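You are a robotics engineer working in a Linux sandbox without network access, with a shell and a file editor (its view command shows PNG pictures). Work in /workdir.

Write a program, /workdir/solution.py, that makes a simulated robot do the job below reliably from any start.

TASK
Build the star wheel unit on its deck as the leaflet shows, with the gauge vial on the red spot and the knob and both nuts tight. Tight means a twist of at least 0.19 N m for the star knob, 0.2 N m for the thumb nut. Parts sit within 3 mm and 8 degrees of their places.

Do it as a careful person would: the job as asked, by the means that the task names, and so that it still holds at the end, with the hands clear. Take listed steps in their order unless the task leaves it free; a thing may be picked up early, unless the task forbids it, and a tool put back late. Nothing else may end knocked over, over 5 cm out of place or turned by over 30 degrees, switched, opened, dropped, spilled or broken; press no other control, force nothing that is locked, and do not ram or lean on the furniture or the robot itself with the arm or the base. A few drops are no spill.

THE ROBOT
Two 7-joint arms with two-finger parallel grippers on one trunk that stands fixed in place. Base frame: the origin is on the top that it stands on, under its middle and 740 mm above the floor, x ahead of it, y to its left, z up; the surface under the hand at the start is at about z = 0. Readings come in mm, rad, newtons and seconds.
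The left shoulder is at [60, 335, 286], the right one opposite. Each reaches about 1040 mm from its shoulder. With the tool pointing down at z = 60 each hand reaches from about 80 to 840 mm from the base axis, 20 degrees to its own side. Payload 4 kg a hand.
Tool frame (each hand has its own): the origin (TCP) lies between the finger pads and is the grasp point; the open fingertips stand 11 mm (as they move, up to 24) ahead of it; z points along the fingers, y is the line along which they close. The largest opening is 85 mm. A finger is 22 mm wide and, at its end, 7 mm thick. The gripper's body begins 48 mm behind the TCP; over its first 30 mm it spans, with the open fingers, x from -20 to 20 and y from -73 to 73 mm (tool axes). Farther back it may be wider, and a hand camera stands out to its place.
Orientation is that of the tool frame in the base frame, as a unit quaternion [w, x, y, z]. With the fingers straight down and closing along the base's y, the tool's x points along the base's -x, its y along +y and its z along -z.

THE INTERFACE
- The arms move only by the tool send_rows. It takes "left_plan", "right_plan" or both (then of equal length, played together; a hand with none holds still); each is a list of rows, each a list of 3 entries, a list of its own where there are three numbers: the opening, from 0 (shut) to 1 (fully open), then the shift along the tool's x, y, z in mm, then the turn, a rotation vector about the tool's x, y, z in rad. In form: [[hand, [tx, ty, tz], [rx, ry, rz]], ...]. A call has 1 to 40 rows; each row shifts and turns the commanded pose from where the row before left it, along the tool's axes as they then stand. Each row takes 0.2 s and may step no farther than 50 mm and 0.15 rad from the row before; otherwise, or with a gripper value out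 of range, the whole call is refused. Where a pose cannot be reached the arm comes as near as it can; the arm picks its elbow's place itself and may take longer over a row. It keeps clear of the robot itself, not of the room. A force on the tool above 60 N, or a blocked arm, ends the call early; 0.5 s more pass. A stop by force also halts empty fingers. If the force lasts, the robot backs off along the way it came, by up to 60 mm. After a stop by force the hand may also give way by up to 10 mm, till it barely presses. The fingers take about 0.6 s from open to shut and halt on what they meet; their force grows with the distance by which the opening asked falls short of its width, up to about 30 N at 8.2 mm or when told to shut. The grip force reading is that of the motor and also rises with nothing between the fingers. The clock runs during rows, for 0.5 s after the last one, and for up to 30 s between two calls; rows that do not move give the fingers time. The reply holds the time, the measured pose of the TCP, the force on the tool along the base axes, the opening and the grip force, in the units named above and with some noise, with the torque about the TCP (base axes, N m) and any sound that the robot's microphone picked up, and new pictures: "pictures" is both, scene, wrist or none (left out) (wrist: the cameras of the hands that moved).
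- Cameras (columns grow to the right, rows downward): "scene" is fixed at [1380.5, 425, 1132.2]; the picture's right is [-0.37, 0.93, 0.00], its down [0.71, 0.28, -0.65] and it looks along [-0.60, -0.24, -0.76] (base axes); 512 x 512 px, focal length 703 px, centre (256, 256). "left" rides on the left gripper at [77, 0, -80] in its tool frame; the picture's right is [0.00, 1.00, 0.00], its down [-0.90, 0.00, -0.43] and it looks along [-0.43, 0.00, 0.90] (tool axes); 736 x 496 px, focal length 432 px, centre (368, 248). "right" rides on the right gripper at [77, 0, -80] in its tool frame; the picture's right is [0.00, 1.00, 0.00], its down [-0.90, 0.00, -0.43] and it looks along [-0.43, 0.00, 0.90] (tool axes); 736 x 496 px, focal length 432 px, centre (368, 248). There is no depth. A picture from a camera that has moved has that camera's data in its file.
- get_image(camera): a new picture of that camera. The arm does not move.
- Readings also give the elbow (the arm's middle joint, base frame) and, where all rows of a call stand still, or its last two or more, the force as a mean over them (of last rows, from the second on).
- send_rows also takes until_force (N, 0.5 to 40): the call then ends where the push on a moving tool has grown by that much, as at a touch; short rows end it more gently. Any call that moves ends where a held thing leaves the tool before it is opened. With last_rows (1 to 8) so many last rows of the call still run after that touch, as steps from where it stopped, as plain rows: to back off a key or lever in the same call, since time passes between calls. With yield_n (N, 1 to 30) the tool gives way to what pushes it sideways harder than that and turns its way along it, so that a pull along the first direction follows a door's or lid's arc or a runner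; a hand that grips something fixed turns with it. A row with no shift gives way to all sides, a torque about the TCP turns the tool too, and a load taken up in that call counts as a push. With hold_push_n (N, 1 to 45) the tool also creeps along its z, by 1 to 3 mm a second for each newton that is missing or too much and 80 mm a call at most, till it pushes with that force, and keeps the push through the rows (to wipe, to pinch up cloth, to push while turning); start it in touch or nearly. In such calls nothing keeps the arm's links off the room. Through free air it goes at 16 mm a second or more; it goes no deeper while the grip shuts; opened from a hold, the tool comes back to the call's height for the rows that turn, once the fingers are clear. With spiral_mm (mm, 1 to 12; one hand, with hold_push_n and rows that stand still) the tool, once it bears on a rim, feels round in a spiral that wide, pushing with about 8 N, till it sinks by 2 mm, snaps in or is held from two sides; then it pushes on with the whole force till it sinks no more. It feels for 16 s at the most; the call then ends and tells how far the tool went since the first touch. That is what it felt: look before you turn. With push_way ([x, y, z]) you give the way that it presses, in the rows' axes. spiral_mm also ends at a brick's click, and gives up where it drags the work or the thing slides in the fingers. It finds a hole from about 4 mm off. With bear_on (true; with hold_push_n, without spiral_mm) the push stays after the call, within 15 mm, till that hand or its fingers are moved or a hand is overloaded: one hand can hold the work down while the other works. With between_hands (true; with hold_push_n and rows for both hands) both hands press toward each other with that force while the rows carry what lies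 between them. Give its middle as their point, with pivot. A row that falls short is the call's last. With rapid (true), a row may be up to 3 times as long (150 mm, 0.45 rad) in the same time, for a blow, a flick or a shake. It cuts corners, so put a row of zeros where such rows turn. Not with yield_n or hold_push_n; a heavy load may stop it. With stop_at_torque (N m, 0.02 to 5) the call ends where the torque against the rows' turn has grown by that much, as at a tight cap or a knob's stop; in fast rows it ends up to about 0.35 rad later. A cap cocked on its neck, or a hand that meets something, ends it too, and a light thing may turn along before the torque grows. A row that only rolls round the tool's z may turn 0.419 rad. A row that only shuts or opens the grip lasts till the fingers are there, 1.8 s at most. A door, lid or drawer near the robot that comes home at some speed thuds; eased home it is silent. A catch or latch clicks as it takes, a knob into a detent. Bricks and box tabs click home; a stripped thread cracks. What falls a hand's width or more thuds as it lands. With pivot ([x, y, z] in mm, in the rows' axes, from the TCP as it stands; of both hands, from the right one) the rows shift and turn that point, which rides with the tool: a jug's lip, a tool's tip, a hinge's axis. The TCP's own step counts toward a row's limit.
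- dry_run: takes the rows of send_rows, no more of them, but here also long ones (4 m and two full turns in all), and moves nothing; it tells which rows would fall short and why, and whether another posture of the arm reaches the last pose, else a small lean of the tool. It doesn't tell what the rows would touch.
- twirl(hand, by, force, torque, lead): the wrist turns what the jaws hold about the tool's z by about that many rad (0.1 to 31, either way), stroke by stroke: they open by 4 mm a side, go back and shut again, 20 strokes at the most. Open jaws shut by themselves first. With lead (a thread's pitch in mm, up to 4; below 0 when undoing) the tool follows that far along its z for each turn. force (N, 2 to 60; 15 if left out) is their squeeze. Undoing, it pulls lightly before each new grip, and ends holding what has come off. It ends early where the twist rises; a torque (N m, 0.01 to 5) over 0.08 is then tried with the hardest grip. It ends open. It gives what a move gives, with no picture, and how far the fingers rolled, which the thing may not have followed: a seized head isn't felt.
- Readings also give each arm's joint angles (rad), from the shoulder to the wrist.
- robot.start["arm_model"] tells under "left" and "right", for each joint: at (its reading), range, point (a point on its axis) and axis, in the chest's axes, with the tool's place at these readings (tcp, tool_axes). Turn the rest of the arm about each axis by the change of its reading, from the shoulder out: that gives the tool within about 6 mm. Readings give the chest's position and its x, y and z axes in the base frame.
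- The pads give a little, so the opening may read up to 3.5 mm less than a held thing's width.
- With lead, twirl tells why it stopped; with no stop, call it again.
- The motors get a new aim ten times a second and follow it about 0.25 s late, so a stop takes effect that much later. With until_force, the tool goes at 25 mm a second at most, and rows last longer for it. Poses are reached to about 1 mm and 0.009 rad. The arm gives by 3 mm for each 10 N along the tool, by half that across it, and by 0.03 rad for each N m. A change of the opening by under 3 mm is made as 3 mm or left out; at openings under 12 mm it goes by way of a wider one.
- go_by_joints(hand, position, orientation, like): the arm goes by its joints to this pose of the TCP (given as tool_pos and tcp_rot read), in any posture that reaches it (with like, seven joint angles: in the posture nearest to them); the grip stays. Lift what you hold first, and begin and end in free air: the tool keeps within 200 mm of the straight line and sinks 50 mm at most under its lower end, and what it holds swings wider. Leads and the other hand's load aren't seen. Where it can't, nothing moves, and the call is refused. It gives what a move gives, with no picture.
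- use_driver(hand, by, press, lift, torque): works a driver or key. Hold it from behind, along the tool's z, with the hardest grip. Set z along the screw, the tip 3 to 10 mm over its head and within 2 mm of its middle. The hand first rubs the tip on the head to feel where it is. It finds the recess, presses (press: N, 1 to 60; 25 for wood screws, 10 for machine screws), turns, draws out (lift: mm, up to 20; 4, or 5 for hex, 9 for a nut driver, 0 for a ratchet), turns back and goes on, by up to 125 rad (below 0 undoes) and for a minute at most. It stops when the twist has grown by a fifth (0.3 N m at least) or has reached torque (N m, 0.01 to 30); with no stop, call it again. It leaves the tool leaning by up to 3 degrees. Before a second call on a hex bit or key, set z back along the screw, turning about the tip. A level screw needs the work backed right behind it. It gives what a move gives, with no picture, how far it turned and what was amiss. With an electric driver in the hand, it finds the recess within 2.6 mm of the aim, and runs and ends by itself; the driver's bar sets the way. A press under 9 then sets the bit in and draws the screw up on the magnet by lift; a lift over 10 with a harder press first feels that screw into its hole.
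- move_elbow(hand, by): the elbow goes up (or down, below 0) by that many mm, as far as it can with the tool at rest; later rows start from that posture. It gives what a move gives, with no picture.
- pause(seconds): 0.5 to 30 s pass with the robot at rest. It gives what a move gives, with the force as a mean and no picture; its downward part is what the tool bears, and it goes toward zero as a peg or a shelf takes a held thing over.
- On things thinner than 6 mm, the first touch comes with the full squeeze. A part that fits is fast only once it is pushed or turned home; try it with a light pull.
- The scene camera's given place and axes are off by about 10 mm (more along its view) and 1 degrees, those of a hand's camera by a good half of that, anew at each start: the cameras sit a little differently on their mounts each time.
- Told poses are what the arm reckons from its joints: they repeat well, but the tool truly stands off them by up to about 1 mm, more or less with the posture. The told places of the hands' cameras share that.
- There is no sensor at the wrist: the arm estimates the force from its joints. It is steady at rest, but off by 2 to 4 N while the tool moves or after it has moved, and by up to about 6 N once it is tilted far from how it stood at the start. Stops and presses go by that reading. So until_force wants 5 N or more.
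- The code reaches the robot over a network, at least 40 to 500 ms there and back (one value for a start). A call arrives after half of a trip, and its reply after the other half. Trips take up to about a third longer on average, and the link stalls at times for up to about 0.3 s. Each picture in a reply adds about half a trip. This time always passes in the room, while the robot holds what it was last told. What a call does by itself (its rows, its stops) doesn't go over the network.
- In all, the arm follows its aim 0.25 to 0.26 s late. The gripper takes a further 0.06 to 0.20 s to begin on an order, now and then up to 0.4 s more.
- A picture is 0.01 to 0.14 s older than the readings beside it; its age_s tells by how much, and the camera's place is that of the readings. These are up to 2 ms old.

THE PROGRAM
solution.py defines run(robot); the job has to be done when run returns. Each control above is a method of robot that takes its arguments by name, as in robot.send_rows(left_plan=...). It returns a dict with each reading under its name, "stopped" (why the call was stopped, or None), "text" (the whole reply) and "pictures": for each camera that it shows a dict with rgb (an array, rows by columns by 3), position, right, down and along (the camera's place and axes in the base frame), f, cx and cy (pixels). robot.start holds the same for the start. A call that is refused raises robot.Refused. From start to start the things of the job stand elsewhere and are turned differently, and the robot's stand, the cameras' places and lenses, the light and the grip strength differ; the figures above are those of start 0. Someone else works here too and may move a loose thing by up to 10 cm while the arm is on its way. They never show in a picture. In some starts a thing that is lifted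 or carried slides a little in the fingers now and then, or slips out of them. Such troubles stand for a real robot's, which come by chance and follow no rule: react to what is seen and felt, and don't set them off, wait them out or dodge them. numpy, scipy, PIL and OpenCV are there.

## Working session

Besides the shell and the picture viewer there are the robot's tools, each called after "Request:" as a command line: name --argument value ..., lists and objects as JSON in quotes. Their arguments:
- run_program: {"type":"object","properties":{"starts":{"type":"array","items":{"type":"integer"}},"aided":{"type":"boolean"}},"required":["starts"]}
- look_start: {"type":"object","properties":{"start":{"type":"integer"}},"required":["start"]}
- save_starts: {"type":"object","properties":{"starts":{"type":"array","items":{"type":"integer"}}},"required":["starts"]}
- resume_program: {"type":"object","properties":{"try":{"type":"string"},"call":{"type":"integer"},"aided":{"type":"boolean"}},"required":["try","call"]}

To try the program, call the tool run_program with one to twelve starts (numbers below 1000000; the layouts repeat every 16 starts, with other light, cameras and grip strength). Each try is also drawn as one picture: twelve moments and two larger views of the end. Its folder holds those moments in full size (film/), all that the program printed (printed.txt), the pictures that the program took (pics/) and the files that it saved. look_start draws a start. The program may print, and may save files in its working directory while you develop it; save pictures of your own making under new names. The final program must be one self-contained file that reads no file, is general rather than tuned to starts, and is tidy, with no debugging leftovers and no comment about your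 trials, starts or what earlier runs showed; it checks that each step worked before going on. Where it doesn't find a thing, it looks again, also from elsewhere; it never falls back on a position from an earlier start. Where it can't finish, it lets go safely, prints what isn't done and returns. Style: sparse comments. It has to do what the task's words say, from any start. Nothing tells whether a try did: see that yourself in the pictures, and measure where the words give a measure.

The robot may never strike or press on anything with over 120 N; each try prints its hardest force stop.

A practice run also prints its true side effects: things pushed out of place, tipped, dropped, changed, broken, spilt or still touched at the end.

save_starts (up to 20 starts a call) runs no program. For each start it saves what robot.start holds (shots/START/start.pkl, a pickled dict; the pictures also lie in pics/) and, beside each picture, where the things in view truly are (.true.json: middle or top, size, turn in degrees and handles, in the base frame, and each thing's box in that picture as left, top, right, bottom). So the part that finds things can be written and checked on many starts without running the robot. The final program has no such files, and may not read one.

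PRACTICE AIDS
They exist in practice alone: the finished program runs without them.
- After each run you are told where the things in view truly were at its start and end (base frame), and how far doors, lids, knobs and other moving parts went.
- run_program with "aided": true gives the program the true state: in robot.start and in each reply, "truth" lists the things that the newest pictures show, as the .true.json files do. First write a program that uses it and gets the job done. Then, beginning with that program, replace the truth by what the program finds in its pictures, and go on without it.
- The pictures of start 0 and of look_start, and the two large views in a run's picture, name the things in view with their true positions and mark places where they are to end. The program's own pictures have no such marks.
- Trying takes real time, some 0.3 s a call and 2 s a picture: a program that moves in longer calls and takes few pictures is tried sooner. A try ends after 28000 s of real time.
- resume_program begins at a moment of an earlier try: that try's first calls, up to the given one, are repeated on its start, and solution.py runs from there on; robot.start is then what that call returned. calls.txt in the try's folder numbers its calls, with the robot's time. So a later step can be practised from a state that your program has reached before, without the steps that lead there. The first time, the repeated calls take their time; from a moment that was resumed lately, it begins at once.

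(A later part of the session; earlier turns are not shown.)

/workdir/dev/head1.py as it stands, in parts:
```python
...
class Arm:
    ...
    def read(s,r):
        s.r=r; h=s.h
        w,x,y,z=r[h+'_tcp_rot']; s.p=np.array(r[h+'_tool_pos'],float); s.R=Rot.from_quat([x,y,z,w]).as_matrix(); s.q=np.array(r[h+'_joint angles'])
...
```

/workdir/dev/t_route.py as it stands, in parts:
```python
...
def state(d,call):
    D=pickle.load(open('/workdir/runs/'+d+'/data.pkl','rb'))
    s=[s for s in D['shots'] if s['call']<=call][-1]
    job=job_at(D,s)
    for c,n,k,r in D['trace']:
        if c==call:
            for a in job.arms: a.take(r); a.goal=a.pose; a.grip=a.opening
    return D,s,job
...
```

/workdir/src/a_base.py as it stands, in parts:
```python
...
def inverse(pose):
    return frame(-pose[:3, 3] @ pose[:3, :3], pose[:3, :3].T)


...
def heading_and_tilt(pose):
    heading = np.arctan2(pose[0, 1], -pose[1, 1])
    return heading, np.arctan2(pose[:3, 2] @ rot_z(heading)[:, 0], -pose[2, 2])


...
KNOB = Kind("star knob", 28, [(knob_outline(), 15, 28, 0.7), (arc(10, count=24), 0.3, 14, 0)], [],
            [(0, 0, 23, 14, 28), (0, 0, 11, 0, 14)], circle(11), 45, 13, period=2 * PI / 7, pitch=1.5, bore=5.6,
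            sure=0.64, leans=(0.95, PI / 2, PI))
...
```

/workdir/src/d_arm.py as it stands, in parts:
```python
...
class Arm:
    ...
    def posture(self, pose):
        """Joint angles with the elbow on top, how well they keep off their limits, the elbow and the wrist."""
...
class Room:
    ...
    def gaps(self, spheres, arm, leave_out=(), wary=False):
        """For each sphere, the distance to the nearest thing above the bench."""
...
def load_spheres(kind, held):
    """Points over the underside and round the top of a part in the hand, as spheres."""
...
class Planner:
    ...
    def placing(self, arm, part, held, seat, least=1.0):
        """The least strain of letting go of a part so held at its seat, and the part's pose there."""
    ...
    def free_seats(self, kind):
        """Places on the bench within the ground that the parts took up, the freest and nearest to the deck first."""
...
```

```bash
cd /workdir; cat src/b_view.py
```

```text
# ---------------------------------------------------------------- pictures

def camera_pose(picture):
    u, _, v = np.linalg.svd(np.array([picture["right"], picture["down"], picture["along"]]).T)
    return frame(picture["position"], u @ v)


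def sample(image, pixels):
    shape = pixels.shape[:-1]
    grid = pixels.reshape(shape[0], -1, 2).astype(np.float32)
    values = cv2.remap(image, grid, None, cv2.INTER_LINEAR, borderMode=cv2.BORDER_REPLICATE)
    return values.reshape(shape + image.shape[2:])


class View:
    def __init__(self, picture, tool=None, mount=None, opening=85.0):
        self.image = cv2.GaussianBlur(np.asarray(picture["rgb"], np.float32), (0, 0), 0.6)
        self.f = picture["f"]
        self.centre = np.array([picture["cx"], picture["cy"]]) - 0.5
        self.pose = camera_pose(picture) if tool is None else tool @ mount
        self.tool, self.opening = tool, opening
        self.open = np.ones(self.image.shape[:2], np.uint8)
        self.unmask()
        self.grey = np.maximum(np.median(self.image[::4, ::4][self.open[::4, ::4] > 0], 0), 5)

    @property
    def eye(self):
        return self.pose[:3, 3]

    def unmask(self):
        """Marks all as open to view but the border and the fingers."""
        self.open[:] = 0
        self.fields = {}
        self.open[3:-3, 3:-3] = 1
        if self.tool is not None:
            tip, half = tip_ahead(self.opening), self.opening / 2
            for side in (-1, 1):
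                for wide, inner, outer, front, back in ((11, 0, 7, 2, 44), (8, 5, 13, 10, 49), (17, -10, 36, 40, 64)):
                    box = [(x, side * (half + y), tip - z) for x in (-wide, wide)
                           for y in (inner, outer) for z in (front, back)]
                    self.hide(apply(self.tool, box), 4)

    def hide(self, points, border=0):
        ahead = (points - self.eye) @ self.pose[:3, 2]
        points = points + np.clip(25 - ahead, 0, None)[:, None] * self.pose[:3, 2]
        hull = cv2.convexHull(self.project(points).round().astype(np.int32))
        cv2.fillConvexPoly(self.open, hull, 0)
        self.fields = {}
        if border:
            cv2.polylines(self.open, [hull], True, 0, 2 * border)

    def project(self, points, pose=None):
        pose = self.pose if pose is None else pose
        local = (points - pose[:3, 3]) @ pose[:3, :3]
        return local[..., :2] / np.maximum(local[..., 2:], 1) * self.f + self.centre

    def on_plane(self, pixels, z):
        rays = np.c_[(np.atleast_2d(pixels) - self.centre) / self.f, np.ones(np.size(pixels) // 2)]
        rays = rays @ self.pose[:3, :3].T
        return self.eye + rays * (z - self.eye[2]) / np.minimum(rays[:, 2:], -1e-3)

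    def shows(self, pixels):
        rows, columns = self.open.shape
        return self.open[np.clip(pixels[..., 1], 0, rows - 1).round().astype(int),
                         np.clip(pixels[..., 0], 0, columns - 1).round().astype(int)] > 0

    def shrink_for(self, point, size):
        """How many times to shrink the picture for pixels of about that size at point."""
        return max(1, round(size * self.f / np.linalg.norm(point - self.eye)))

    def directions(self, shrink):
        if shrink not in self.fields:
            image, valid = (cv2.resize(layer, None, fx=1 / shrink, fy=1 / shrink, interpolation=cv2.INTER_AREA)
                            for layer in (self.image, self.open))
            self.fields[shrink] = direction_field(image, valid)
        return self.fields[shrink]

    def plan(self, pose, half, step):
        """The picture as laid onto the x-y plane of pose, and where it is valid."""
        count = int(half / step)
        to_camera = inverse(self.pose) @ pose @ flat(-count * step, -count * step)
        lens = np.array([[self.f, 0, self.centre[0]], [0, self.f, self.centre[1]], [0, 0, 1]])
        warp = lens @ (to_camera[:3, [0, 1, 3]] * (step, step, 1))
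        size, flags = (2 * count + 1,) * 2, cv2.WARP_INVERSE_MAP
        image = self.image
        shrink = step * self.f / max(np.linalg.norm(pose[:3, 3] - self.eye), 50)
        if shrink > 1.4:
            image = cv2.GaussianBlur(image, (0, 0), 0.4 * shrink)
        image = cv2.warpPerspective(image, warp, size, flags=flags | cv2.INTER_LINEAR, borderMode=cv2.BORDER_REPLICATE)
        valid = cv2.warpPerspective(self.open, warp, size, flags=flags | cv2.INTER_NEAREST)
        index = np.arange(size[0])
        valid[warp[2, 0] * index + warp[2, 1] * index[:, None] + warp[2, 2] < 20] = 0
        return image, valid


def direction_field(image, valid):
    """The edges' directions as doubled angles, of length near 1 at any clear edge."""
    image = cv2.GaussianBlur(np.sqrt(image + 10), (0, 0), 0.6)
    gx, gy = cv2.Sobel(image, -1, 1, 0), cv2.Sobel(image, -1, 0, 1)
    total = np.ones((1, 3), np.float32)
    xx, yy, xy = (cv2.transform(a * b, total) for a, b in ((gx, gx), (gy, gy), (gx, gy)))
    grain = np.median((xx + yy)[valid > 0]) if valid.any() else 1.0
    scale = valid / (xx + yy + np.clip(4 * grain, 0.4, 3.0))
    return ((xx - yy) * scale).astype(np.float32), (2 * xy * scale).astype(np.float32)


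def match_outline(directions, outline, step, yaws):
    """For each place in a plan, the best agreement with the outline and the yaw that gives it."""
    best = np.full(directions[0].shape, -1, np.float32)
    best_yaw = np.zeros_like(best)
    half = int(np.hypot(*outline[:, :2].T).max() / step) + 2
    for yaw in yaws:
        turn = rot_z(yaw)[:2, :2]
        cells = (outline[:, :2] @ turn.T / step).round().astype(int) + half
        angles = 2 * (np.arctan2(outline[:, 3], outline[:, 2]) + yaw)
        score = 0
        for part, weights in zip(directions, (np.cos(angles), np.sin(angles))):
            kernel = np.zeros((2 * half + 1,) * 2, np.float32)
            np.add.at(kernel, (cells[:, 1], cells[:, 0]), weights / len(outline))
            score = score + cv2.filter2D(part, -1, kernel, borderType=cv2.BORDER_CONSTANT)
        best_yaw[score > best] = yaw
        best = np.maximum(best, score)
    return best, best_yaw


def best_matches(view, plane, half, step, outline, yaws, count=1, least=0.0, spacing=8):
    """Poses in the plane where the picture shows the outline, the best first, with their scores."""
    margin = np.hypot(*outline[:, :2].T).max()
    image, valid = view.plan(plane, half + margin, step)
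    if not valid.any():
        return []
    left, top, columns, rows = cv2.boundingRect(valid)
    shown = np.s_[top:top + rows, left:left + columns]
    score, yaw = np.zeros((2, *valid.shape), np.float32)
    score[shown], yaw[shown] = match_outline(direction_field(image[shown], valid[shown]), outline, step, yaws)
    middle, inner = len(score) // 2, int(half / step)
    window = (slice(middle - inner, middle + inner + 1),) * 2
    score, yaw = score[window].copy(), yaw[window]
    found = []
    while len(found) < count and score.max() > least:
        row, column = np.unravel_index(score.argmax(), score.shape)
        place = flat((column - inner) * step, (row - inner) * step, 0, float(yaw[row, column]))
        found.append((plane @ place, float(score.max())))
        cv2.circle(score, (int(column), int(row)), int(spacing / step), -1, -1)
    return found


def level_edges(outline, z):
    """Rows of a point and the edge's direction there."""
    zero = np.zeros(len(outline))
    return np.c_[outline[:, :2], zero + z, -outline[:, 3], outline[:, 2], zero]


def find_edges(view, pose, edges, reach):
    """Where the picture has an edge across each model edge: pixels, normals and weights."""
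    points = apply(pose, edges[:, :3])
    pixels = view.project(points)
    along = view.project(points + edges[:, 3:] @ pose[:3, :3].T * 0.1) - pixels
    along /= np.linalg.norm(along, axis=1, keepdims=True) + 1e-9
    across = along[:, ::-1] * (1, -1)
    steps = np.arange(-reach - 1.5, reach + 1.51, 0.25)
    line = pixels[:, None] + steps[:, None] * across[:, None]
    profile = np.sqrt(sum(sample(view.image, line + k * along[:, None]) for k in (-1, 0, 1)) / 3 + 10)
    slope = np.linalg.norm(profile[:, 6:] - profile[:, :-6], axis=2)
    steps = steps[3:-3]
    peaks = (slope >= np.roll(slope, 1, 1)) & (slope >= np.roll(slope, -1, 1)) & (np.abs(steps) <= reach)
    rated = slope * peaks * (1 - 0.5 * (steps / reach) ** 2)
    index = rated.argmax(1)
    strength = (slope * peaks)[np.arange(len(edges)), index]
    near = np.clip(slope - 0.7 * strength[:, None], 0, None) * (np.abs(steps - steps[index, None]) < 0.8)
    found = pixels + across * ((near * steps).sum(1) / (near.sum(1) + 1e-9))[:, None]
    seen = view.shows(pixels) & view.shows(found)
    return found, across, seen * np.clip((strength - 0.15) / 0.5, 0, 1), seen


def blobs(mask, least_area):
    count, labels, stats, centres = cv2.connectedComponentsWithStats(mask.astype(np.uint8))
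    return [(centres[i], stats[i, cv2.CC_STAT_AREA]) for i in range(1, count) if stats[i, cv2.CC_STAT_AREA] >= least_area]


def redness(colours):
    return (colours[..., 0] - colours[..., 1:].max(-1)) / (colours.max(-1) + 0.2)


# ---------------------------------------------------------------- deck, leaflet and cameras

def find_deck(view, near=None):
    """The deck's pose from its red spot and its outline, with a score."""
    best = None, 0.0
    outline = DECK_EDGES - (*SPOT, 0, 0)
    for pixel, area in blobs((redness(view.image / view.grey) > 0.18) & (view.open > 0), 40):
        spot = view.on_plane(pixel, DECK_TOP)[0]
        size = area * (np.linalg.norm(spot - view.eye) / view.f) ** 2
        if not 250 < size < 1200 or near is not None and np.linalg.norm(spot - apply(near, (*SPOT, 0))) > 50:
            continue
        yaws = np.arange(0, 2 * PI, 0.02) if near is None else yaw_of(near) + np.arange(-0.06, 0.061, 0.01)
        for pose, score in best_matches(view, flat(*spot), 6, 3.0, outline, yaws):
            if score > best[1]:
                best = flat(*spot, yaw_of(pose)) @ flat(*-SPOT), score
    return best


def find_leaflet(views, deck):
    """The leaflet's pose from the outline of its bright, leaning face, with a score."""
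    across, up = np.linspace(-0.95, 0.95, 24) * LEAFLET_HALF, np.linspace(0.03, 0.97, 14)
    slope = np.array([-LEAFLET_RUN, 0, LEAFLET_TOP])
    rim = np.vstack([np.c_[0 * across, across, 0 * across]] +
                    [up[:, None] * slope + (0, side * LEAFLET_HALF, 0) for side in (-1, 1)])
    inward = np.vstack([np.tile(slope / np.linalg.norm(slope), (24, 1))] +
                       [np.tile((0, -side, 0), (14, 1)) for side in (-1, 1)])
    best = None, 0.0
    for view in views:
        light = cv2.GaussianBlur(np.log(view.image.mean(2) + 10), (0, 0), 1.0)
        places = np.mgrid[-380:-90:4, -300:301:6, 0:1].reshape(3, -1).T
        for yaw in np.arange(-0.15, 0.151, 0.025):
            inner, outer = (view.project(apply(deck, places[:, None] + (rim + k * inward) @ rot_z(yaw).T - DECK_TOP * UP))
                            for k in (5, -5))
            step = np.clip(sample(light, inner) - sample(light, outer), -0.2, 0.35) * view.shows(outer) * view.shows(inner)
            score = step.mean(1) / 0.35
            if score.max() > best[1]:
                best = deck @ flat(*places[score.argmax(), :2], -DECK_TOP, yaw), score.max()
    return best


def calibrate(told_mount, views, sightings):
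    """The camera's true seat on its hand and the deck's pose, from views of the deck."""
    edges = np.vstack([level_edges(DECK_EDGES, -0.95), level_edges(SPOT_EDGES, 0), level_edges(LABEL_EDGES, 0)])
    corners = np.array([(*SPOT, 0), (0, 60, 0), (0, -60, 0)])
    first = sightings[0][1]

    def unpack(x):
        return told_mount @ twist(x[:6] * (1, 1, 1, 0.005, 0.005, 0.005)), first @ flat(*x[6:9], x[9] * 0.005)

    def solve(errors, x):
        def total(x):
            priors = np.r_[x[:6] / 15, (unpack(x)[1][2, 3] - DECK_TOP) / 1.5]
            return np.r_[errors(*unpack(x)), priors]
        return least_squares(total, x, loss="soft_l1", f_scale=0.4).x

    marks = [(view, view.project(apply(pose, corners))) for view, pose in sightings]
    x = solve(lambda mount, deck: np.concatenate([
        ((view.project(apply(deck, corners), view.tool @ mount) - pixels) * ((1,), (0.3,), (0.3,))).ravel()
        for view, pixels in marks]), np.zeros(10))
    for reach in (7, 4, 2.5, 2):
        mount, deck = unpack(x)
        found = []
        for view in views:
            view.pose = view.tool @ mount
            view.unmask()
            found.append((view, *find_edges(view, deck, edges, reach)))

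        def errors(mount, deck):
            points = apply(deck, edges[:, :3])
            return np.concatenate([((view.project(points, view.tool @ mount) - pixels) * across).sum(1) * weight
                                   for view, pixels, across, weight, _ in found])
        x = solve(errors, x)
    clear = np.concatenate([item[3] for item in found]) > 0.5
    agreeing = np.abs(errors(*unpack(x))[clear]) < 0.8
    return *unpack(x), agreeing.sum() / max(sum(item[4].sum() for item in found), 300)
```

```bash
cd /workdir; cat src/c_parts.py; cat dev/x_log.py dev/t_route.py dev/lib.py
```

```text
# ---------------------------------------------------------------- finding the parts

ON_BENCH = (4, 4, 0.05, 0.0005, 0.0005, 0.08)
ON_SEAT = (0.5, 0.5, 2.5, 0.01, 0.01, 0.03)


def hidden_by(cylinders, points, eye):
    """Whether the upright cylinders stand between each point and the eye."""
    rays = eye - points
    rays /= np.linalg.norm(rays, axis=1, keepdims=True)
    x, y, z = (points[:, None] + rays[:, None] * np.arange(2.0, 110, 3)[:, None]).T[..., None]
    cx, cy, radius, bottom, top = np.array(cylinders, float).T
    return (((x - cx) ** 2 + (y - cy) ** 2 < radius ** 2) & (z > bottom) & (z < top)).any((0, 2))


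def hole_edges(kind):
    return np.vstack([level_edges(hole, kind.height - 0.6) for hole in kind.holes] or [np.zeros((0, 6))])


def visible_edges(kind, pose, eye):
    """The edges of a part that can be seen from eye, in the part's frame."""
    eye = apply(inverse(pose), eye)
    rows = [hole_edges(kind)]
    for outline, bottom, top, flare in kind.layers:
        facing = ((eye[:2] - outline[:, :2]) * outline[:, 2:]).sum(1) > 0
        wide = np.c_[outline[:, :2] + flare * outline[:, 2:], outline[:, 2:]]
        rows += [level_edges(outline[facing | (eye[2] > top)], top),
                 level_edges(wide[facing | (eye[2] < bottom)][::2], bottom)]
        radii = np.hypot(*wide[:, :2].T)
        if np.ptp(radii) < 0.01 and np.hypot(*eye[:2]) > 2 * radii[0]:
            for side in (-1, 1):
                angle = np.arctan2(eye[1], eye[0]) + side * np.arccos(radii[0] / np.hypot(*eye[:2]))
                rows.append([(*polar(radii[0], angle), z, 0, 0, 1) for z in np.arange(bottom + 2, top - 1, 2.5)])
    edges = np.vstack(rows)
    return edges[~hidden_by(np.array(kind.solids) + (0, 0, -2, 0.8, -0.8), edges[:, :3], eye)]


def edge_agreement(view, poses, edges, shrink=1):
    """For each of many poses, how well the edges follow those of the picture, shrunk so many times."""
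    cosine, sine = view.directions(shrink)
    pixels, ahead = (view.project(points @ poses[:, :3, :3].transpose(0, 2, 1) + poses[:, None, :3, 3])
                     for points in (edges[:, :3], edges[:, :3] + 0.1 * edges[:, 3:]))
    angles = 2 * np.arctan2(*(ahead - pixels).T[::-1]).T
    pixels = (pixels + 0.5) / shrink - 0.5
    return -(sample(cosine, pixels) * np.cos(angles) + sample(sine, pixels) * np.sin(angles)).mean(1)


def robust_step(misses, start):
    """The numbers near 0 that bring most of the misses to 0, for misses that are about linear near start."""
    first, unit = misses(start), np.eye(len(start))
    slopes = np.array([(misses(start + 0.01 * step) - first) / 0.01 for step in unit]).T
    first, x = first - slopes @ start, start
    for scale in (1.5, 1.0, 0.7, 0.5, 0.5, 0.5, 0.5, 0.5):
        trusted = slopes.T / (1 + ((first + slopes @ x) / scale) ** 2)
        x = np.linalg.solve(trusted @ slopes + 0.36 * unit, -trusted @ first)
    return x


def fit_part(views, kind, pose, spread=ON_BENCH, axes=None, reaches=(2.5, 1.5, 1.0), blockers=(), edges=None):
    """Draws the part's edges onto those in the pictures; gives the pose and the share of edges that agree.

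    The pose may change by about spread (three shifts, three turns) along axes, which are level unless given.
    """
    axes = frame(pose[:3, 3]) if axes is None else axes
    local, x = inverse(axes) @ pose, np.zeros(6)

    def moved(x):
        return axes @ twist(x * spread) @ local

    def misses(x):
        now = moved(x)
        return np.concatenate([((view.project(apply(now, points)) - pixels) * across).sum(1) / blur
                               for view, points, pixels, across, blur in found])

    for reach in reaches:
        found, weights, count, now = [], [], 0, moved(x)
        for view in views:
            shown = visible_edges(kind, now, view.eye) if edges is None else edges
            if len(blockers) and len(shown):
                shown = shown[~hidden_by(blockers, apply(now, shown[:, :3]), view.eye)]
            if len(shown):
                scale = view.f / np.linalg.norm(apply(now, (kind.grip_x, 0, kind.height)) - view.eye)
                pixels, across, weight, seen = find_edges(view, now, shown, max(2, reach * scale))
                found.append((view, shown[:, :3], pixels, across, max(1, 0.4 * scale)))
                weights.append(weight)
                count += seen.sum()
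        if count < 15:
            return pose, 0.0
        weights = np.concatenate(weights)
        x = robust_step(lambda x: misses(x) * weights, x)
    return moved(x), weights[np.abs(misses(x)) < 0.75].sum() / count


def hue_at(view, kind, pose, z):
    pixels = view.project(apply(pose, np.c_[kind.face, np.full(len(kind.face), z)]))
    pixels = pixels[view.shows(pixels)]
    if len(pixels) < 3:
        return None
    colour = np.median(sample(view.image, pixels[None])[0], 0) / view.grey
    red, green, blue = colour / (colour.max() + 0.15)
    tints = {"red": red - max(green, blue) - 0.1, "green": green - max(red, blue), "blue": blue - max(red, green),
             "yellow": min(red, green) - blue, "grey": 0.11}
    return max(tints, key=tints.get)


def turn_to_holes(views, kind, pose):
    """Settles the turn that the outline of a wheel or of the guide leaves open, by its holes."""
    if kind not in (WHITE, BLUE, GUIDE):
        return pose
    turns = np.linspace(-0.15, 0.15, 61) if kind is GUIDE else (0, PI / 4)
    poses = np.array([pose @ flat(yaw=turn) for turn in turns])
    return poses[np.argmax(sum(edge_agreement(view, poses, hole_edges(kind), view.shrink_for(pose[:3, 3], 0.7))
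                               for view in views))]


def sightings(view, kind, centre, half, count=6):
    """Where within half of centre one picture seems to show an upright part of this kind, with scores."""
    if kind is VIAL:
        found = []
        shifts = np.mgrid[-16:16.1:1.0, -16:16.1:1.0, 0:1].reshape(3, -1).T
        for pixel, _ in blobs((redness(view.image / view.grey) > 0.25) & (view.open > 0), 150):
            guess = flat(*view.on_plane(pixel, centre[2] + 45)[0, :2], centre[2])
            if np.abs(guess[:2, 3] - centre[:2]).max() < half + 16:
                poses = np.array([shifted(guess, shift) for shift in shifts])
                scores = edge_agreement(view, poses, visible_edges(kind, guess, view.eye), view.shrink_for(guess[:3, 3], 0.7))
                found.append((poses[scores.argmax()], scores.max()))
        return found
    outline, _, top, _ = kind.layers[0]
    size = np.hypot(*outline[:, :2].T).max()
    step = 1.0 if size < 30 else 2.0 if size < 100 else 3.0
    if top == kind.height:
        outline = np.vstack([outline, *kind.holes])
    yaws = np.linspace(0, kind.period, 1 + int(kind.period * min(size, 85) / step / 1.4), endpoint=False)
    found = best_matches(view, flat(*centre[:2], centre[2] + top), half, step, outline - (kind.grip_x, 0, 0, 0), yaws, count, 0.2)
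    found = [(pose @ flat(-kind.grip_x, 0, -top), score) for pose, score in found]
    return [(pose, score) for pose, score in found if hue_at(view, kind, pose, top) == kind.hue]


def in_sight(view, kind, pose):
    """The share of the part's top outline that lies open to view."""
    outline, _, top, _ = kind.layers[0]
    return view.shows(view.project(apply(pose, level_edges(outline, top)[:, :3]))).mean()


def rated(views, kind, pose):
    """An upright part fitted to the pictures, with a score from its outline and its holes that is near 1 at best."""
    pose, _ = fit_part(views, kind, pose, reaches=(2.5,))
    pose, share = fit_part(views, kind, turn_to_holes(views, kind, pose))
    outline, _, top, _ = kind.layers[0]
    agreements = []
    for edges in (level_edges(outline, top), hole_edges(kind)):
        seen = [(view, edges[view.shows(view.project(apply(pose, edges[:, :3])))]) for view in views]
        seen = [edge_agreement(view, pose[None], shown, view.shrink_for(pose[:3, 3], 0.7))[0]
                for view, shown in seen if len(shown) > 7]
        agreements += [np.mean(seen)] if seen else []
    return Part(kind, pose, (2 * min(agreements, default=0) + share) / 3)


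def find_parts(views, kind, centre, half, exposed=0.7, guesses=()):
    """Upright parts of one kind that the pictures agree on, the surest first."""
    seen = sorted((item for view in views for item in sightings(view, kind, centre, half)), key=lambda item: -item[1])
    parts = []
    for pose in [*guesses, *(pose for pose, score in seen[:12] if score > 0.6 * seen[0][1])]:
        point = apply(pose, (kind.grip_x, 0, 0))
        good = [view for view in views if in_sight(view, kind, pose) > exposed]
        if good and not any(np.linalg.norm(point - part.grip_point) < (6 if part.score > 0.6 else 1.5) for part in parts):
            parts.append(rated(good, kind, pose))
    distinct = []
    for part in sorted(parts, key=lambda part: -part.score):
        if all(np.linalg.norm(part.grip_point - other.grip_point) > kind.width - 2 for other in distinct):
            distinct.append(part)
    return distinct


def busy_places(view, kind, centre, half, count=5):
    """Where near centre the picture has the most edges within the size of a part of this kind."""
    step, raised = 1.5, flat(*centre) @ flat(z=min(kind.width, kind.height) / 2)
    image, valid = view.plan(raised, half, step)
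    if not valid.any():
        return []
    edges = np.hypot(*direction_field(image, cv2.erode(valid, np.ones((3, 3))))) ** 2
    near, wide = (cv2.GaussianBlur(edges, (0, 0), k * kind.size / step) for k in (0.3, 0.9))
    busy, places = near - wide, []
    while len(places) < count and busy.max() > 0.03:
        row, column = np.unravel_index(busy.argmax(), busy.shape)
        places.append(centre + (np.array([column, row, len(busy) // 2]) - len(busy) // 2) * step)
        cv2.circle(busy, (int(column), int(row)), int(0.8 * kind.size / step), 0, -1)
    return places


def sketch(kind, pose, eye, rays):
    """A made-up picture of a round part, with its outline, its faces and holes, and shading across its sides."""
    eye, rays = apply(inverse(pose), eye), rays @ pose[:3, :3] + 1e-9
    image, nearest = np.zeros(rays.shape, np.float32), np.inf
    a, b = (rays[..., :2] ** 2).sum(-1), rays[..., :2] @ eye[:2]
    for i, (_, _, radius, bottom, top) in enumerate(kind.solids):
        root = np.sqrt(np.maximum(b ** 2 - a * (eye[:2] @ eye[:2] - radius ** 2), 0))
        ends = np.sort((np.array([bottom, top]) - eye[2]) / rays[..., 2:])
        enter = np.maximum((-b - root) / a, ends[..., 0])
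        hit = enter < np.minimum(np.minimum((root - b) / a, ends[..., 1]), nearest)
        x, y, z = np.moveaxis(eye + rays * enter[..., None], -1, 0)
        side = enter > ends[..., 0]
        face = ~side & ((np.hypot(x, y) > kind.bore) | (z > 1) & (not kind.holes))
        shade = side * (x * eye[1] - y * eye[0]) / np.hypot(*eye[:2]) * 6 / kind.size
        image[hit] = np.dstack([np.full(x.shape, 3 + 2 * i), 4 * face, shade])[hit]
        nearest = np.where(hit, enter, nearest)
    return image


def likeness(view, kind, poses, middle):
    """For each pose, how like its sketch the picture is at the best place near middle, and that place; or None."""
    def directions(relief, valid):
        field = np.dstack(direction_field((relief + 10) ** 2, valid))
        return cv2.GaussianBlur(field * np.linalg.norm(field, axis=2, keepdims=True), (0, 0), 2.3)

    step, half, play = kind.size / 44, 35, 18
    ahead = (middle - view.eye) / np.linalg.norm(middle - view.eye)
    right = np.cross(view.pose[:3, 1], ahead)
    right /= np.linalg.norm(right)
    plane = frame(middle, np.array([right, np.cross(ahead, right), ahead]).T)
    image, valid = view.plan(plane, (half + play + 0.5) * step, step)
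    if valid[half:-half, half:-half].mean() < 0.6:
        return None
    relief = np.sqrt(image + 10) / 3
    seen = directions(relief - cv2.GaussianBlur(relief, (0, 0), 6), valid)
    cells, rows = np.arange(-half, half + 1) * step, []
    rays = apply(plane, np.dstack(np.meshgrid(cells, cells, 0))) - view.eye
    for pose in poses:
        drawn = directions(sketch(kind, pose, view.eye, rays), np.ones(rays.shape[:2], np.uint8))
        _, score, _, cell = cv2.minMaxLoc(cv2.matchTemplate(seen, drawn, cv2.TM_CCORR_NORMED))
        own = Part(kind, pose).middle
        pixel = view.project(own + plane[:3, :2] @ np.subtract(cell, play) * step)
        rows.append((score, *view.on_plane(pixel, own[2])[0, :2]))
    return np.array(rows)


def identify(views, kind, place):
    """A part of this kind near place, upright or tumbled as the pictures suit best, with a score near 1 at best."""
    leans = kind.leans if kind.period else (0, *kind.leans)
    poses = [flat(*place, yaw) @ resting(kind, lean, 0) for lean in leans
             for yaw in (np.arange(36) * PI / 18 if 0 < lean < PI else (0,))]
    seen = [likeness(view, kind, poses, place + UP * kind.width / 2) for view in views]
    seen = [rows for rows in seen if rows is not None]
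    if not seen:
        return Part(kind, poses[0])
    scores, *spots = np.mean(seen, 0).T
    best = scores.argmax()
    pose = shifted(poses[best], np.r_[np.array(spots)[:, best] - place[:2], 0])
    tinted = any(hue_at(view, kind, pose, kind.height / 2) == kind.hue for view in views)
    return Part(kind, pose, scores[best] * (1 if tinted else 0.6))


def hide_cylinders(view, cylinders):
    for x, y, radius, bottom, top in cylinders:
        rim = arc(radius + 2.5, count=12, centre=(x, y))
        view.hide(np.vstack([level_edges(rim, z)[:, :3] for z in (bottom, top)]))


class Hold:
    """A part between the fingers, followed by the edges that it showed when it was gripped."""

    def __init__(self, view, part):
        self.part, self.kind, self.width = part, part.kind, view.opening
        aside = apply(inverse(view.tool), part.grip_point)[1]
        pose, _ = fit_part([view], self.kind, shifted(part.pose, -aside * view.tool[:3, 1] * (1, 1, 0)))
        edges = visible_edges(self.kind, pose, view.eye)
        pixels, _, weight, _ = find_edges(view, pose, edges, 2.5)
        points = apply(pose, edges[:, :3])
        depth = (points - view.eye) @ view.pose[:3, 2:3]
        points += ((pixels - view.project(points)) * depth / view.f) @ view.pose[:3, :2].T
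        self.edges = np.c_[apply(inverse(pose), points), edges[:, 3:]][weight > 0.6]
        self.pose = self.first = inverse(view.tool) @ pose
        self.pads = inverse(pose) @ frame(Part(self.kind, pose).pinch, rot_z(heading_and_tilt(view.tool)[0]))

    def update(self, view, blockers=()):
        """Finds how the part lies in the fingers now, and gives the share of its edges that agree."""
        def fitted(pose, spread, reaches):
            spread = (spread, 0.3, spread, 0.005, 0.015 * spread, 0.015 * spread * (self.kind.period > 0))
            return fit_part([view], self.kind, pose, spread, pose @ self.pads, reaches, blockers, self.edges)

        before = view.tool @ self.pose
        pose, share = fitted(before, 0.25, (0.6, 0.6))
        if share < 0.85 and len(self.edges) > 15:
            axes = before @ self.pads
            slides = np.mgrid[-9:9.1:1.0, -13:4.1:1.0, -0.42:0.43:0.03].reshape(3, -1).T
            poses = np.tile(np.eye(4), (len(slides), 1, 1))
            poses[:, [0, 2], 3] = slides[:, :2]
            poses[:, :3, :3] = Rotation.from_rotvec(slides[:, 2:] * (0, 1, 0)).as_matrix()
            poses = axes @ poses @ inverse(self.pads)
            scores = edge_agreement(view, poses, self.edges[::1 + len(self.edges) // 120], 3)
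            scores -= 0.002 * np.linalg.norm(slides * (1, 1, 30), axis=1)
            for start in (before, poses[scores.argmax()]):
                other, other_share = fitted(start, 2.0, (1.5, 1.0, 0.6))
                if other_share > share + 0.08:
                    pose, share = other, other_share
        if share > 0.6:
            self.pose = inverse(view.tool) @ pose
        return share


# ======== development overlay: logging only
import pickle, time, traceback
np.set_printoptions(precision=2,suppress=True,linewidth=200)
def run(robot):
    log=open('log.txt','w'); shots=[]; trace=[]; stack=[]; last=[None]; calls=[0]; now=[0.0]
    def L(*a): print('%6.1f #%d'%(now[0],calls[0]),'  '*len(stack),*a,file=log,flush=True)
    class Spy:
        start=robot.start; Refused=robot.Refused
        def __getattr__(self,n):
            f=getattr(robot,n)
            def g(**k):
                r=f(**k); calls[0]+=1; now[0]=r.get('time_s',now[0])
                if r.get('stopped') and 'twist' not in r['stopped']: L('STOP',n,r['stopped'],{q:v for q,v in k.items() if 'plan' not in q})
                snd=[x for x in r['text'].split('\n') if 'sound' in x or 'hear' in x]
                if snd: L('SOUND',snd)
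                if n=='twirl': L('twirl',k['by'],k['torque'],r.get('fingers rolled'),r.get('strokes'),bool(r['stopped']))
                if r.get('truth'): last[0]=r['truth']
                trace.append((calls[0],n,k,{q:v for q,v in r.items() if q not in('text','truth','pictures')}))
                return r
            return g
    def truth(kind,at):
        c=[t for t in last[0] or [] if t['name']==kind.name]
        if not c: return ''
        t=min(c,key=lambda t:np.linalg.norm(np.array(t['centre'])-at)); return 'TRUE %s yaw %s tilt %s'%(t['centre'],t['yaw'],t['tilt'])
    def mid(kind,pose): return apply(pose,(82.5 if kind is GUIDE else 0,0,kind.height/2))
    def show(x):
        if isinstance(x,Arm): return x.side
        if isinstance(x,tuple) and isinstance(x[0],Part): return show(x[0])
        if isinstance(x,Part): m=mid(x.kind,x.pose); return '%s %s %.0f %s %s'%(x.kind.name,m,np.degrees(yaw_of(x.pose) if x.upright else x.axis_heading),('s%.2f '%x.score if x not in job.room.parts else '')+('' if x.upright else 'LEAN%.0f'%np.degrees(lean_of(x.pose))),truth(x.kind,m))
        if isinstance(x,Plan): return '%s %s head %.2f tilt %.2f spare %d cost %.2f%s'%(x.arm.side,x.part.kind.name,wrap(x.heading),x.tilt,x.spare,x.cost,' RELAY' if x.seat.on_bench else '')
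        if isinstance(x,Seat): return 'seat%s'%x.pose[:3,3]
        if isinstance(x,(float,np.floating)): return '%.2f'%x
        if isinstance(x,np.ndarray) and x.shape==(4,4): return str(x[:3,3])
        return '' if x is None or isinstance(x,(list,tuple,View)) or np.ndim(x)>1 else str(x)
    def watch(cls,name,after=None,before=False):
        f=getattr(cls,name)
        def g(self,*a,**k):
            if before: L(name+':',*map(show,a))
            stack.append(name)
            try: r=f(self,*a,**k)
            except Trouble as e:
                stack.pop(); L(name,'!!',e); raise
            stack.pop()
            if after!=0: L(name,*map(show,a),'->',show(r),after(self,*a) if after else '')
            return r
        setattr(cls,name,g)
    def held(job,arm,*a):
        h=arm.hold
        if not h: return ''
        c=inverse(h.first)@h.pose; m=mid(h.kind,arm.pose@h.pose)
        return 'open %.1f grip %.0f f %s change %s %s at %s %s'%(arm.opening,arm.reply[arm.side+'_grasp_force'],arm.force,c[:3,3],np.degrees(Rotation.from_matrix(c[:3,:3]).as_rotvec()),m,truth(h.kind,m))
    watch(Planner,'choose'); watch(Job,'close_look'); watch(Job,'fetch',lambda j,p:held(j,p.arm)); watch(Job,'check_hold',held); watch(Job,'lower',held)
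    watch(Job,'confirm'); watch(Job,'centre_on'); watch(Job,'seek',before=True); watch(Job,'inspect'); watch(Job,'put_aside',before=True); watch(Job,'screw_down'); watch(Job,'tighten',before=True); watch(Job,'travel',0); watch(Job,'place',0)
    watch(Job,'take_stock',lambda j:' '.join('%s %.2f'%(p.kind.name.split()[-1],p.score) for p in j.room.parts)); watch(Hold,'update')
    for n in EXTRA_WATCH: watch(Job,n,before=True)
    def look(arm):
        v=real_look(arm); p=arm.reply['pictures'][arm.side]
        shots.append(dict(tag='/'.join(stack),call=calls[0],side=arm.side,pic=dict(p,rgb=cv2.imencode('.png',np.asarray(p['rgb']))[1]),opening=arm.opening,truth=last[0],
            pose=arm.pose,held=arm.hold and (arm.hold.kind.name,arm.hold.pose),parts=[(q.kind.name,q.pose,q.fitted,q.lost) for q in job.room.parts]))
        return v
    real_look=Arm.look; Arm.look=look
    global LOG; LOG=L
    if RESUME:
        D=pickle.load(open('/workdir/runs/%s/data.pkl'%RESUME[0],'rb')); Spy.start=robot.start=D['start']; calls[0]=RESUME[1]
    job=Job(Spy()); t0=time.time()
    if RESUME:
        r=job.robot.pause(seconds=.5); s=[s for s in D['shots'] if s['call']<=RESUME[1]][-1]; KN={k.name:k for k in STOCK}
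        for a in job.arms:
            a.take(r); a.goal=a.pose; a.grip=a.opening; a.mount=D['arms'][a.side]['mount']; a.deck=job.room.deck=D['arms'][a.side]['deck']
            if a.side==s['side']: job.active=a
        job.room.leaflet=D['leaflet']; job.room.ground=D['ground']; job.room.parts=[Part(KN[n],p,fitted=f,lost=l) for n,p,f,l in s['parts']]
    try: DEV_RUN(job)
    except Exception: L(traceback.format_exc()); print(traceback.format_exc()[-600:])
    finally:
        print('time',now[0],'calls',calls[0],'real %.0f'%(time.time()-t0))
        pickle.dump(dict(shots=shots,trace=trace,arms={a.side:dict(mount=a.mount,deck=a.deck) for a in job.arms},leaflet=job.room.leaflet,ground=job.room.ground,start=robot.start),open('data.pkl','wb'))
EXTRA_WATCH=[]; RESUME=None
def DEV_RUN(job): job.build()
exec(open('/workdir/dev/lib.py').read())
def state(d,call):
    D=pickle.load(open('/workdir/runs/'+d+'/data.pkl','rb'))
    s=[s for s in D['shots'] if s['call']<=call][-1]
    job=job_at(D,s)
    for c,n,k,r in D['trace']:
        if c==call:
            for a in job.arms: a.take(r); a.goal=a.pose; a.grip=a.opening
    return D,s,job
def explain(job,arm,pose,shape,leave=()):
    room=job.room; j,sl,_,_=arm.posture(pose); c=apply(pose,shape[:,:3]); g=room.gaps(np.c_[c,shape[:,3]],arm,leave); l=room.gaps(arm.link_spheres(pose),arm,leave)
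    return '%s ht %s slack %.2f j %s hand %.0f@%s links %.0f@%s'%(pose[:3,3].round(),np.round(heading_and_tilt(pose),2),sl,j,g.min(),c[g.argmin()].round(),l.min(),arm.link_spheres(pose)[l.argmin()].round())
import pickle,time,json,glob,sys
exec(''.join(open(f).read() for f in sorted(glob.glob('/workdir/src/[a-z]_*.py'))))
np.set_printoptions(precision=2,suppress=True,linewidth=170)
KN={k.name:k for k in STOCK}
def from_truth(t):
    k=KN[t['name']]; x,y,_=t['centre']; yaw=np.radians(t['yaw'])
    if k is GUIDE: return Part(k,flat(x,y,0,yaw-PI/2)@flat(-82.5))
    return Part(k,flat(x,y,0,yaw))
def load(d):
    D=pickle.load(open(d+'/data.pkl','rb'))
    for a in D['arms'].values():
        if 'fix' in a: a['mount']=frame((77,0,-80),a['mount'][:3,:3])@a.pop('fix')
    for s in D['shots']:
        if np.ndim(s['pic']['rgb'])<3: s['pic']['rgb']=cv2.imdecode(s['pic']['rgb'],1)
        a=D['arms'][s['side']]; s['view']=View(s['pic'],s['pose'],a['mount'],s['opening'])
    return D
def save(im,name='/tmp/m.png'): cv2.imwrite(name,np.clip(im,0,255).astype(np.uint8)[...,::-1])
def grid(T,n):
    T=list(T); T+=[np.zeros_like(T[0])]*(-len(T)%n)
    return np.vstack([np.hstack(T[i:i+n]) for i in range(0,len(T),n)])
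def hide_fixed(v,deck,leaflet):
    v.hide(apply(deck,[(x,y,z) for x in DECK_BOX[:2] for y in DECK_BOX[2:] for z in (0,-12)]))
    for (x,y),top in [((0,0),SHAFT_TOP)]+[(s,STUD_TOP) for s in STUDS]:
        v.hide(apply(deck,np.vstack([level_edges(arc(9,count=8,centre=(x,y)),z)[:,:3] for z in (0,top)])))
    v.hide(apply(leaflet,[(x,y,z) for x,z in((0,0),(-LEAFLET_RUN,LEAFLET_TOP),(-LEAFLET_DEPTH,0)) for y in(-LEAFLET_HALF,LEAFLET_HALF)]))

def job_at(D,s):
    class Rb: start=D['start']
    job=Job(Rb); room=job.room
    for a in job.arms: a.mount=D['arms'][a.side]['mount']; a.deck=room.deck=D['arms'][a.side]['deck']
    room.leaflet=D['leaflet']; room.ground=D.get('ground')
    room.parts=[Part(KN[n],p,fitted=f,lost=l) for n,p,f,l in s['parts']]
    return job
def overlay(v,items,scale=1,mask=True):
    im=np.asarray(v.image).copy()
    if mask: im[v.open==0]*=.6
    im=cv2.resize(im,None,fx=scale,fy=scale)
    for kind,pose,col in items:
        e=visible_edges(kind,pose,v.eye)
        for p in (v.project(apply(pose,e[:,:3]))+.5)*scale-.5: cv2.circle(im,(int(round(p[0])),int(round(p[1]))),1,col,-1)
    return im
```

```bash
cd /workdir; ls runs | tail -12; tail -20 runs/030_start68/log.txt | cut -c1-260; cat dev/x_drop.py
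```

```text
027_start73
027_start77
028_start68
028_start72
029_start66
029_start68
029_start72
029_start77
030_start66
030_start68
030_start72
030_start77
 807.3 #463  put_aside !! there is no room to put the star knob down
 807.3 #463  === GAVE UP there is no room to put the star knob down
 807.3 #463  put_aside: left
 807.3 #463  put_aside !! there is no room to put the star knob down
 807.3 #463  retry there is no room to put the star knob down
 807.3 #463  put_aside: left
 807.3 #463  put_aside !! there is no room to put the star knob down
 807.3 #463  retry there is no room to put the star knob down
 807.3 #463  put_aside: left
 807.3 #463  put_aside !! there is no room to put the star knob down
 807.3 #463  retry there is no room to put the star knob down
 807.3 #463  put_aside: left
 807.3 #463  put_aside !! there is no room to put the star knob down
 807.3 #463  retry there is no room to put the star knob down
 807.3 #463  put_aside: left
 807.3 #463  put_aside !! there is no room to put the star knob down
 807.3 #463  retry there is no room to put the star knob down
 807.3 #463  put_aside: left
 807.3 #463  put_aside !! there is no room to put the star knob down
 807.3 #463  retry there is no room to put the star knob down
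def DEV_RUN(job):
    job.find_bench()
    for arm in job.arms: job.calibrate(arm)
    job.take_stock()
    order=seats_in_order(); rng=np.random.default_rng(int(job.robot.start['right_tool_pos'][0]*10))
    todo=[(6,0.6,45),(9,1.0,90),(4,0.8,30),(7,0.6,15),(9,0.7,50),(6,1.0,80),(8,0.9,60),(2,0.9,40),(4,1.0,60)]
    for j in rng.permutation(len(todo))[:7]:
      i,tilt,z=todo[j]
      try:
        for _ in range(3):
            try:
                for p in job.room.parts:
                    if p.lost: job.seek(p)
                if job.active and job.active.hold: job.put_aside(job.active)
                plan=job.planner.choose(order[i]); job.fetch(plan); break
            except Trouble as e: LOG('retry',e)
        else: continue
        arm,part=plan.arm,plan.part; goal=None
        for stop in job.planner.free_seats(part.kind):
            spin=-heading_and_tilt(inverse(arm.hold.pose))[0]; t0=heading_and_tilt(arm.pose)[1]
            at=arm.deck@stop.pose; g=shifted(at@flat(yaw=arm.bearing(at[:3,3])-yaw_of(at)+rng.uniform(-.8,.8))@resting(part.kind,-tilt if t0<.4 else tilt,spin),UP*z)@inverse(arm.hold.pose)
            if arm.posture(g)[1]>0.05 and job.room.clearance(arm,[g],arm.shape(),[part])>25: goal=g; break
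        if goal is None: LOG('=== NO DROP POSE'); job.put_aside(arm); continue
        job.travel(arm,goal); arm.hold=None; arm.set_grip(85); part.lose(arm.pose[:3,3],''); LOG('=== DROPPED',part.kind.name)
        for _ in range(6):
            try:
                if part.lost: job.seek(part)
                if arm.hold: job.put_aside(arm); continue
                if part.upright: LOG('=== UPRIGHT'); break
                plan=job.planner.choose(order[i]); arm=plan.arm; job.fetch(plan); job.place(plan.arm,plan.seat)
            except Trouble as e:
                LOG('=== TROUBLE',e)
                if 'again' in str(e) or 'no hand' in str(e): job.room.parts.remove(part); break
      except (Trouble,IndexError) as e: LOG('=== GAVE UP',e)
```

```bash
cd /workdir; grep -n "put_aside" runs/030_start68/log.txt | head -3; n=$(grep -n "put_aside" runs/030_start68/log.txt | head -1 | cut -d: -f1); sed -n "$((n-10)),$((n+2))p" runs/030_start68/log.txt | cut -c1-260
cat > /tmp/t.py <<'E'
exec(open('/workdir/dev/t_route.py').read())
D,s,job=state('030_start68',463)
arm=[a for a in job.arms if a.side==s['side']][0]
print(s['held'], arm.pose, heading_and_tilt(arm.pose))
part=[p for p in job.room.parts if p.kind is KNOB][0]
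print(part.pose)
held=s['held'][1]
seats=job.planner.free_seats(KNOB); print(len(seats))
for i,seat in enumerate(seats):
    seat.lean=None
    st,t=job.planner.placing(arm,part,held,seat)
    if i<30 or np.isfinite(st): print(i,(arm.deck@seat.pose)[:3,3],st)
    if i>45: break
E
python3 /tmp/t.py
```

```text
40: 556.8 #296  put_aside: left
45: 569.6 #306  put_aside left ->  
51: 591.0 #325  put_aside: left
 510.3 #263    lower left seat[ 20. 200. -12.] [350.19  19.35   0.12] ->  open 46.7 grip 41 f [-0.6 -2.8  8.7] change [ 0.18  0.   -0.07] [ 0.   -0.11  0.  ] at [350.57  18.73  13.88] TRUE [351.0, 19.0, 14.0] yaw -171.0 tilt 0
 513.6 #266  seek: star knob [350.19  19.35  14.12] 75  TRUE [351.0, 19.0, 14.0] yaw -171.0 tilt 0
 533.4 #277    inspect star knob [350.81  19.67  14.57] 48 s0.68  TRUE [351.0, 19.0, 14.0] yaw -171.0 tilt 0 -> star knob [351.27  19.25  14.61] 48 s0.78  TRUE [351.0, 19.0, 14.0] yaw -171.0 tilt 0 
 533.4 #277  seek star knob [351.27  19.25  14.61] 48  TRUE [351.0, 19.0, 14.0] yaw -171.0 tilt 0 ->  
 533.4 #277  === UPRIGHT
 533.4 #277  choose  -> left steel sleeve head -1.01 tilt 0.00 spare 16 cost 0.00 
 539.5 #279    close_look left steel sleeve [274.41 -11.69  11.43] 0  TRUE [274.0, -11.0, 11.0] yaw -98.0 tilt 0 -> 0.67 
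 543.9 #284    close_look left steel sleeve [274.53 -11.77  11.41] 0  TRUE [274.0, -11.0, 11.0] yaw -98.0 tilt 0 -> 0.15 
 556.8 #296  fetch left steel sleeve head -1.01 tilt 0.00 spare 16 cost 0.00 ->  open 20.0 grip 41 f [-1.3 -2.7 -0.3] change [0. 0. 0.] [0. 0. 0.] at [275.04 -11.41  51.5 ] TRUE [274.0, -11.0, 51.0] yaw -98.0 tilt 0
 556.8 #296  === NO DROP POSE
 556.8 #296  put_aside: left
 560.3 #298          update   -> 0.91 
 560.3 #298        check_hold left seat[-100.  240.  -12.] [ 310.46 -100.74    0.12] ->  open 20.0 grip 41 f [ 0.73 -0.38  0.58] change [ 0.02  0.06 -0.  ] [ 0.06 -0.04 -0.  ] at [310.55 -99.67  35.5 ] TRUE [310.0, -99.0, 35.0] yaw -98.0 tilt 0
None [[  0.57  -0.82  -0.   351.4 ]
 [ -0.82  -0.57  -0.01  19.7 ]
 [  0.     0.    -1.    76.9 ]
 [  0.     0.     0.     1.  ]] (np.float64(-0.9586225708500281), np.float64(0.004543283936156457))
[[  0.67  -0.74  -0.   351.66]
 [  0.74   0.67   0.    18.97]
 [ -0.    -0.     1.     0.58]
 [  0.     0.     0.     1.  ]]Traceback (most recent call last):
  File "/tmp/t.py", line 7, in <module>
    held=s['held'][1]
         ~~~~~~~~~^^^
TypeError: 'NoneType' object is not subscriptable
```

```bash
cd /workdir; grep -n "no room" runs/030_start68/log.txt | head -1; n=$(grep -n "no room" runs/030_start68/log.txt | head -1 | cut -d: -f1); sed -n "$((n-8)),$((n+1))p" runs/030_start68/log.txt | cut -c1-260
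cat > /tmp/t.py <<'E'
exec(open('/workdir/dev/t_route.py').read())
D,s,job=state('030_start68',463)
arm=[a for a in job.arms if a.side==s['side']][0]
part=[p for p in job.room.parts if p.kind is KNOB][0]
held=inverse(s['pose'])@part.pose
print(held)
seats=job.planner.free_seats(KNOB); print(len(seats))
for i,seat in enumerate(seats):
    seat.lean=None
    st,t=job.planner.placing(arm,part,held,seat)
    rel=t@inverse(held)
    if i<30 or np.isfinite(st): print(i,(arm.deck@seat.pose)[:3,3],st, job.room.gaps(load_spheres(KNOB,t),arm,[part]).min(), arm.posture(rel)[1])
    if i>45: break
E
python3 /tmp/t.py
```

```text
88: 807.3 #463  put_aside !! there is no room to put the star knob down
 779.1 #444  seek red gauge vial [308.9  -98.23  39.03] 0  TRUE [310.0, -98.0, 39.0] yaw -131.0 tilt 0 ->  
 779.1 #444  === UPRIGHT
 779.1 #444  choose  -> left star knob head -0.96 tilt 0.00 spare 16 cost 0.00 
 794.7 #452    close_look left star knob [351.68  18.96  14.6 ] 48  TRUE [351.0, 19.0, 14.0] yaw -171.0 tilt 0 -> 0.50 
 796.5 #454    close_look left star knob [351.66  18.97  14.58] 48  TRUE [351.0, 19.0, 14.0] yaw -171.0 tilt 0 -> 0.02 
 807.3 #463  fetch left star knob head -0.96 tilt 0.00 spare 16 cost 0.00 ->  open 46.1 grip 41 f [-1.7 -0.3 -0.3] change [0. 0. 0.] [0. 0. 0.] at [351.25  19.34  55.07] TRUE [351.0, 20.0, 55.0] yaw -171.0 tilt 1
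 807.3 #463  === NO DROP POSE
 807.3 #463  put_aside: left
 807.3 #463  put_aside !! there is no room to put the star knob down
 807.3 #463  === GAVE UP there is no room to put the star knob down
[[-0.22 -0.98  0.   -0.22]
 [-0.98  0.22  0.   -0.03]
 [-0.01 -0.   -1.   35.81]
 [ 0.    0.    0.    1.  ]]
2
0 [750.46 -99.77   0.12] inf 27.710875669869814 -0.8949545107826441
1 [830.46 -99.59   0.12] inf 27.491666501295732 -1.5813699677401474
```

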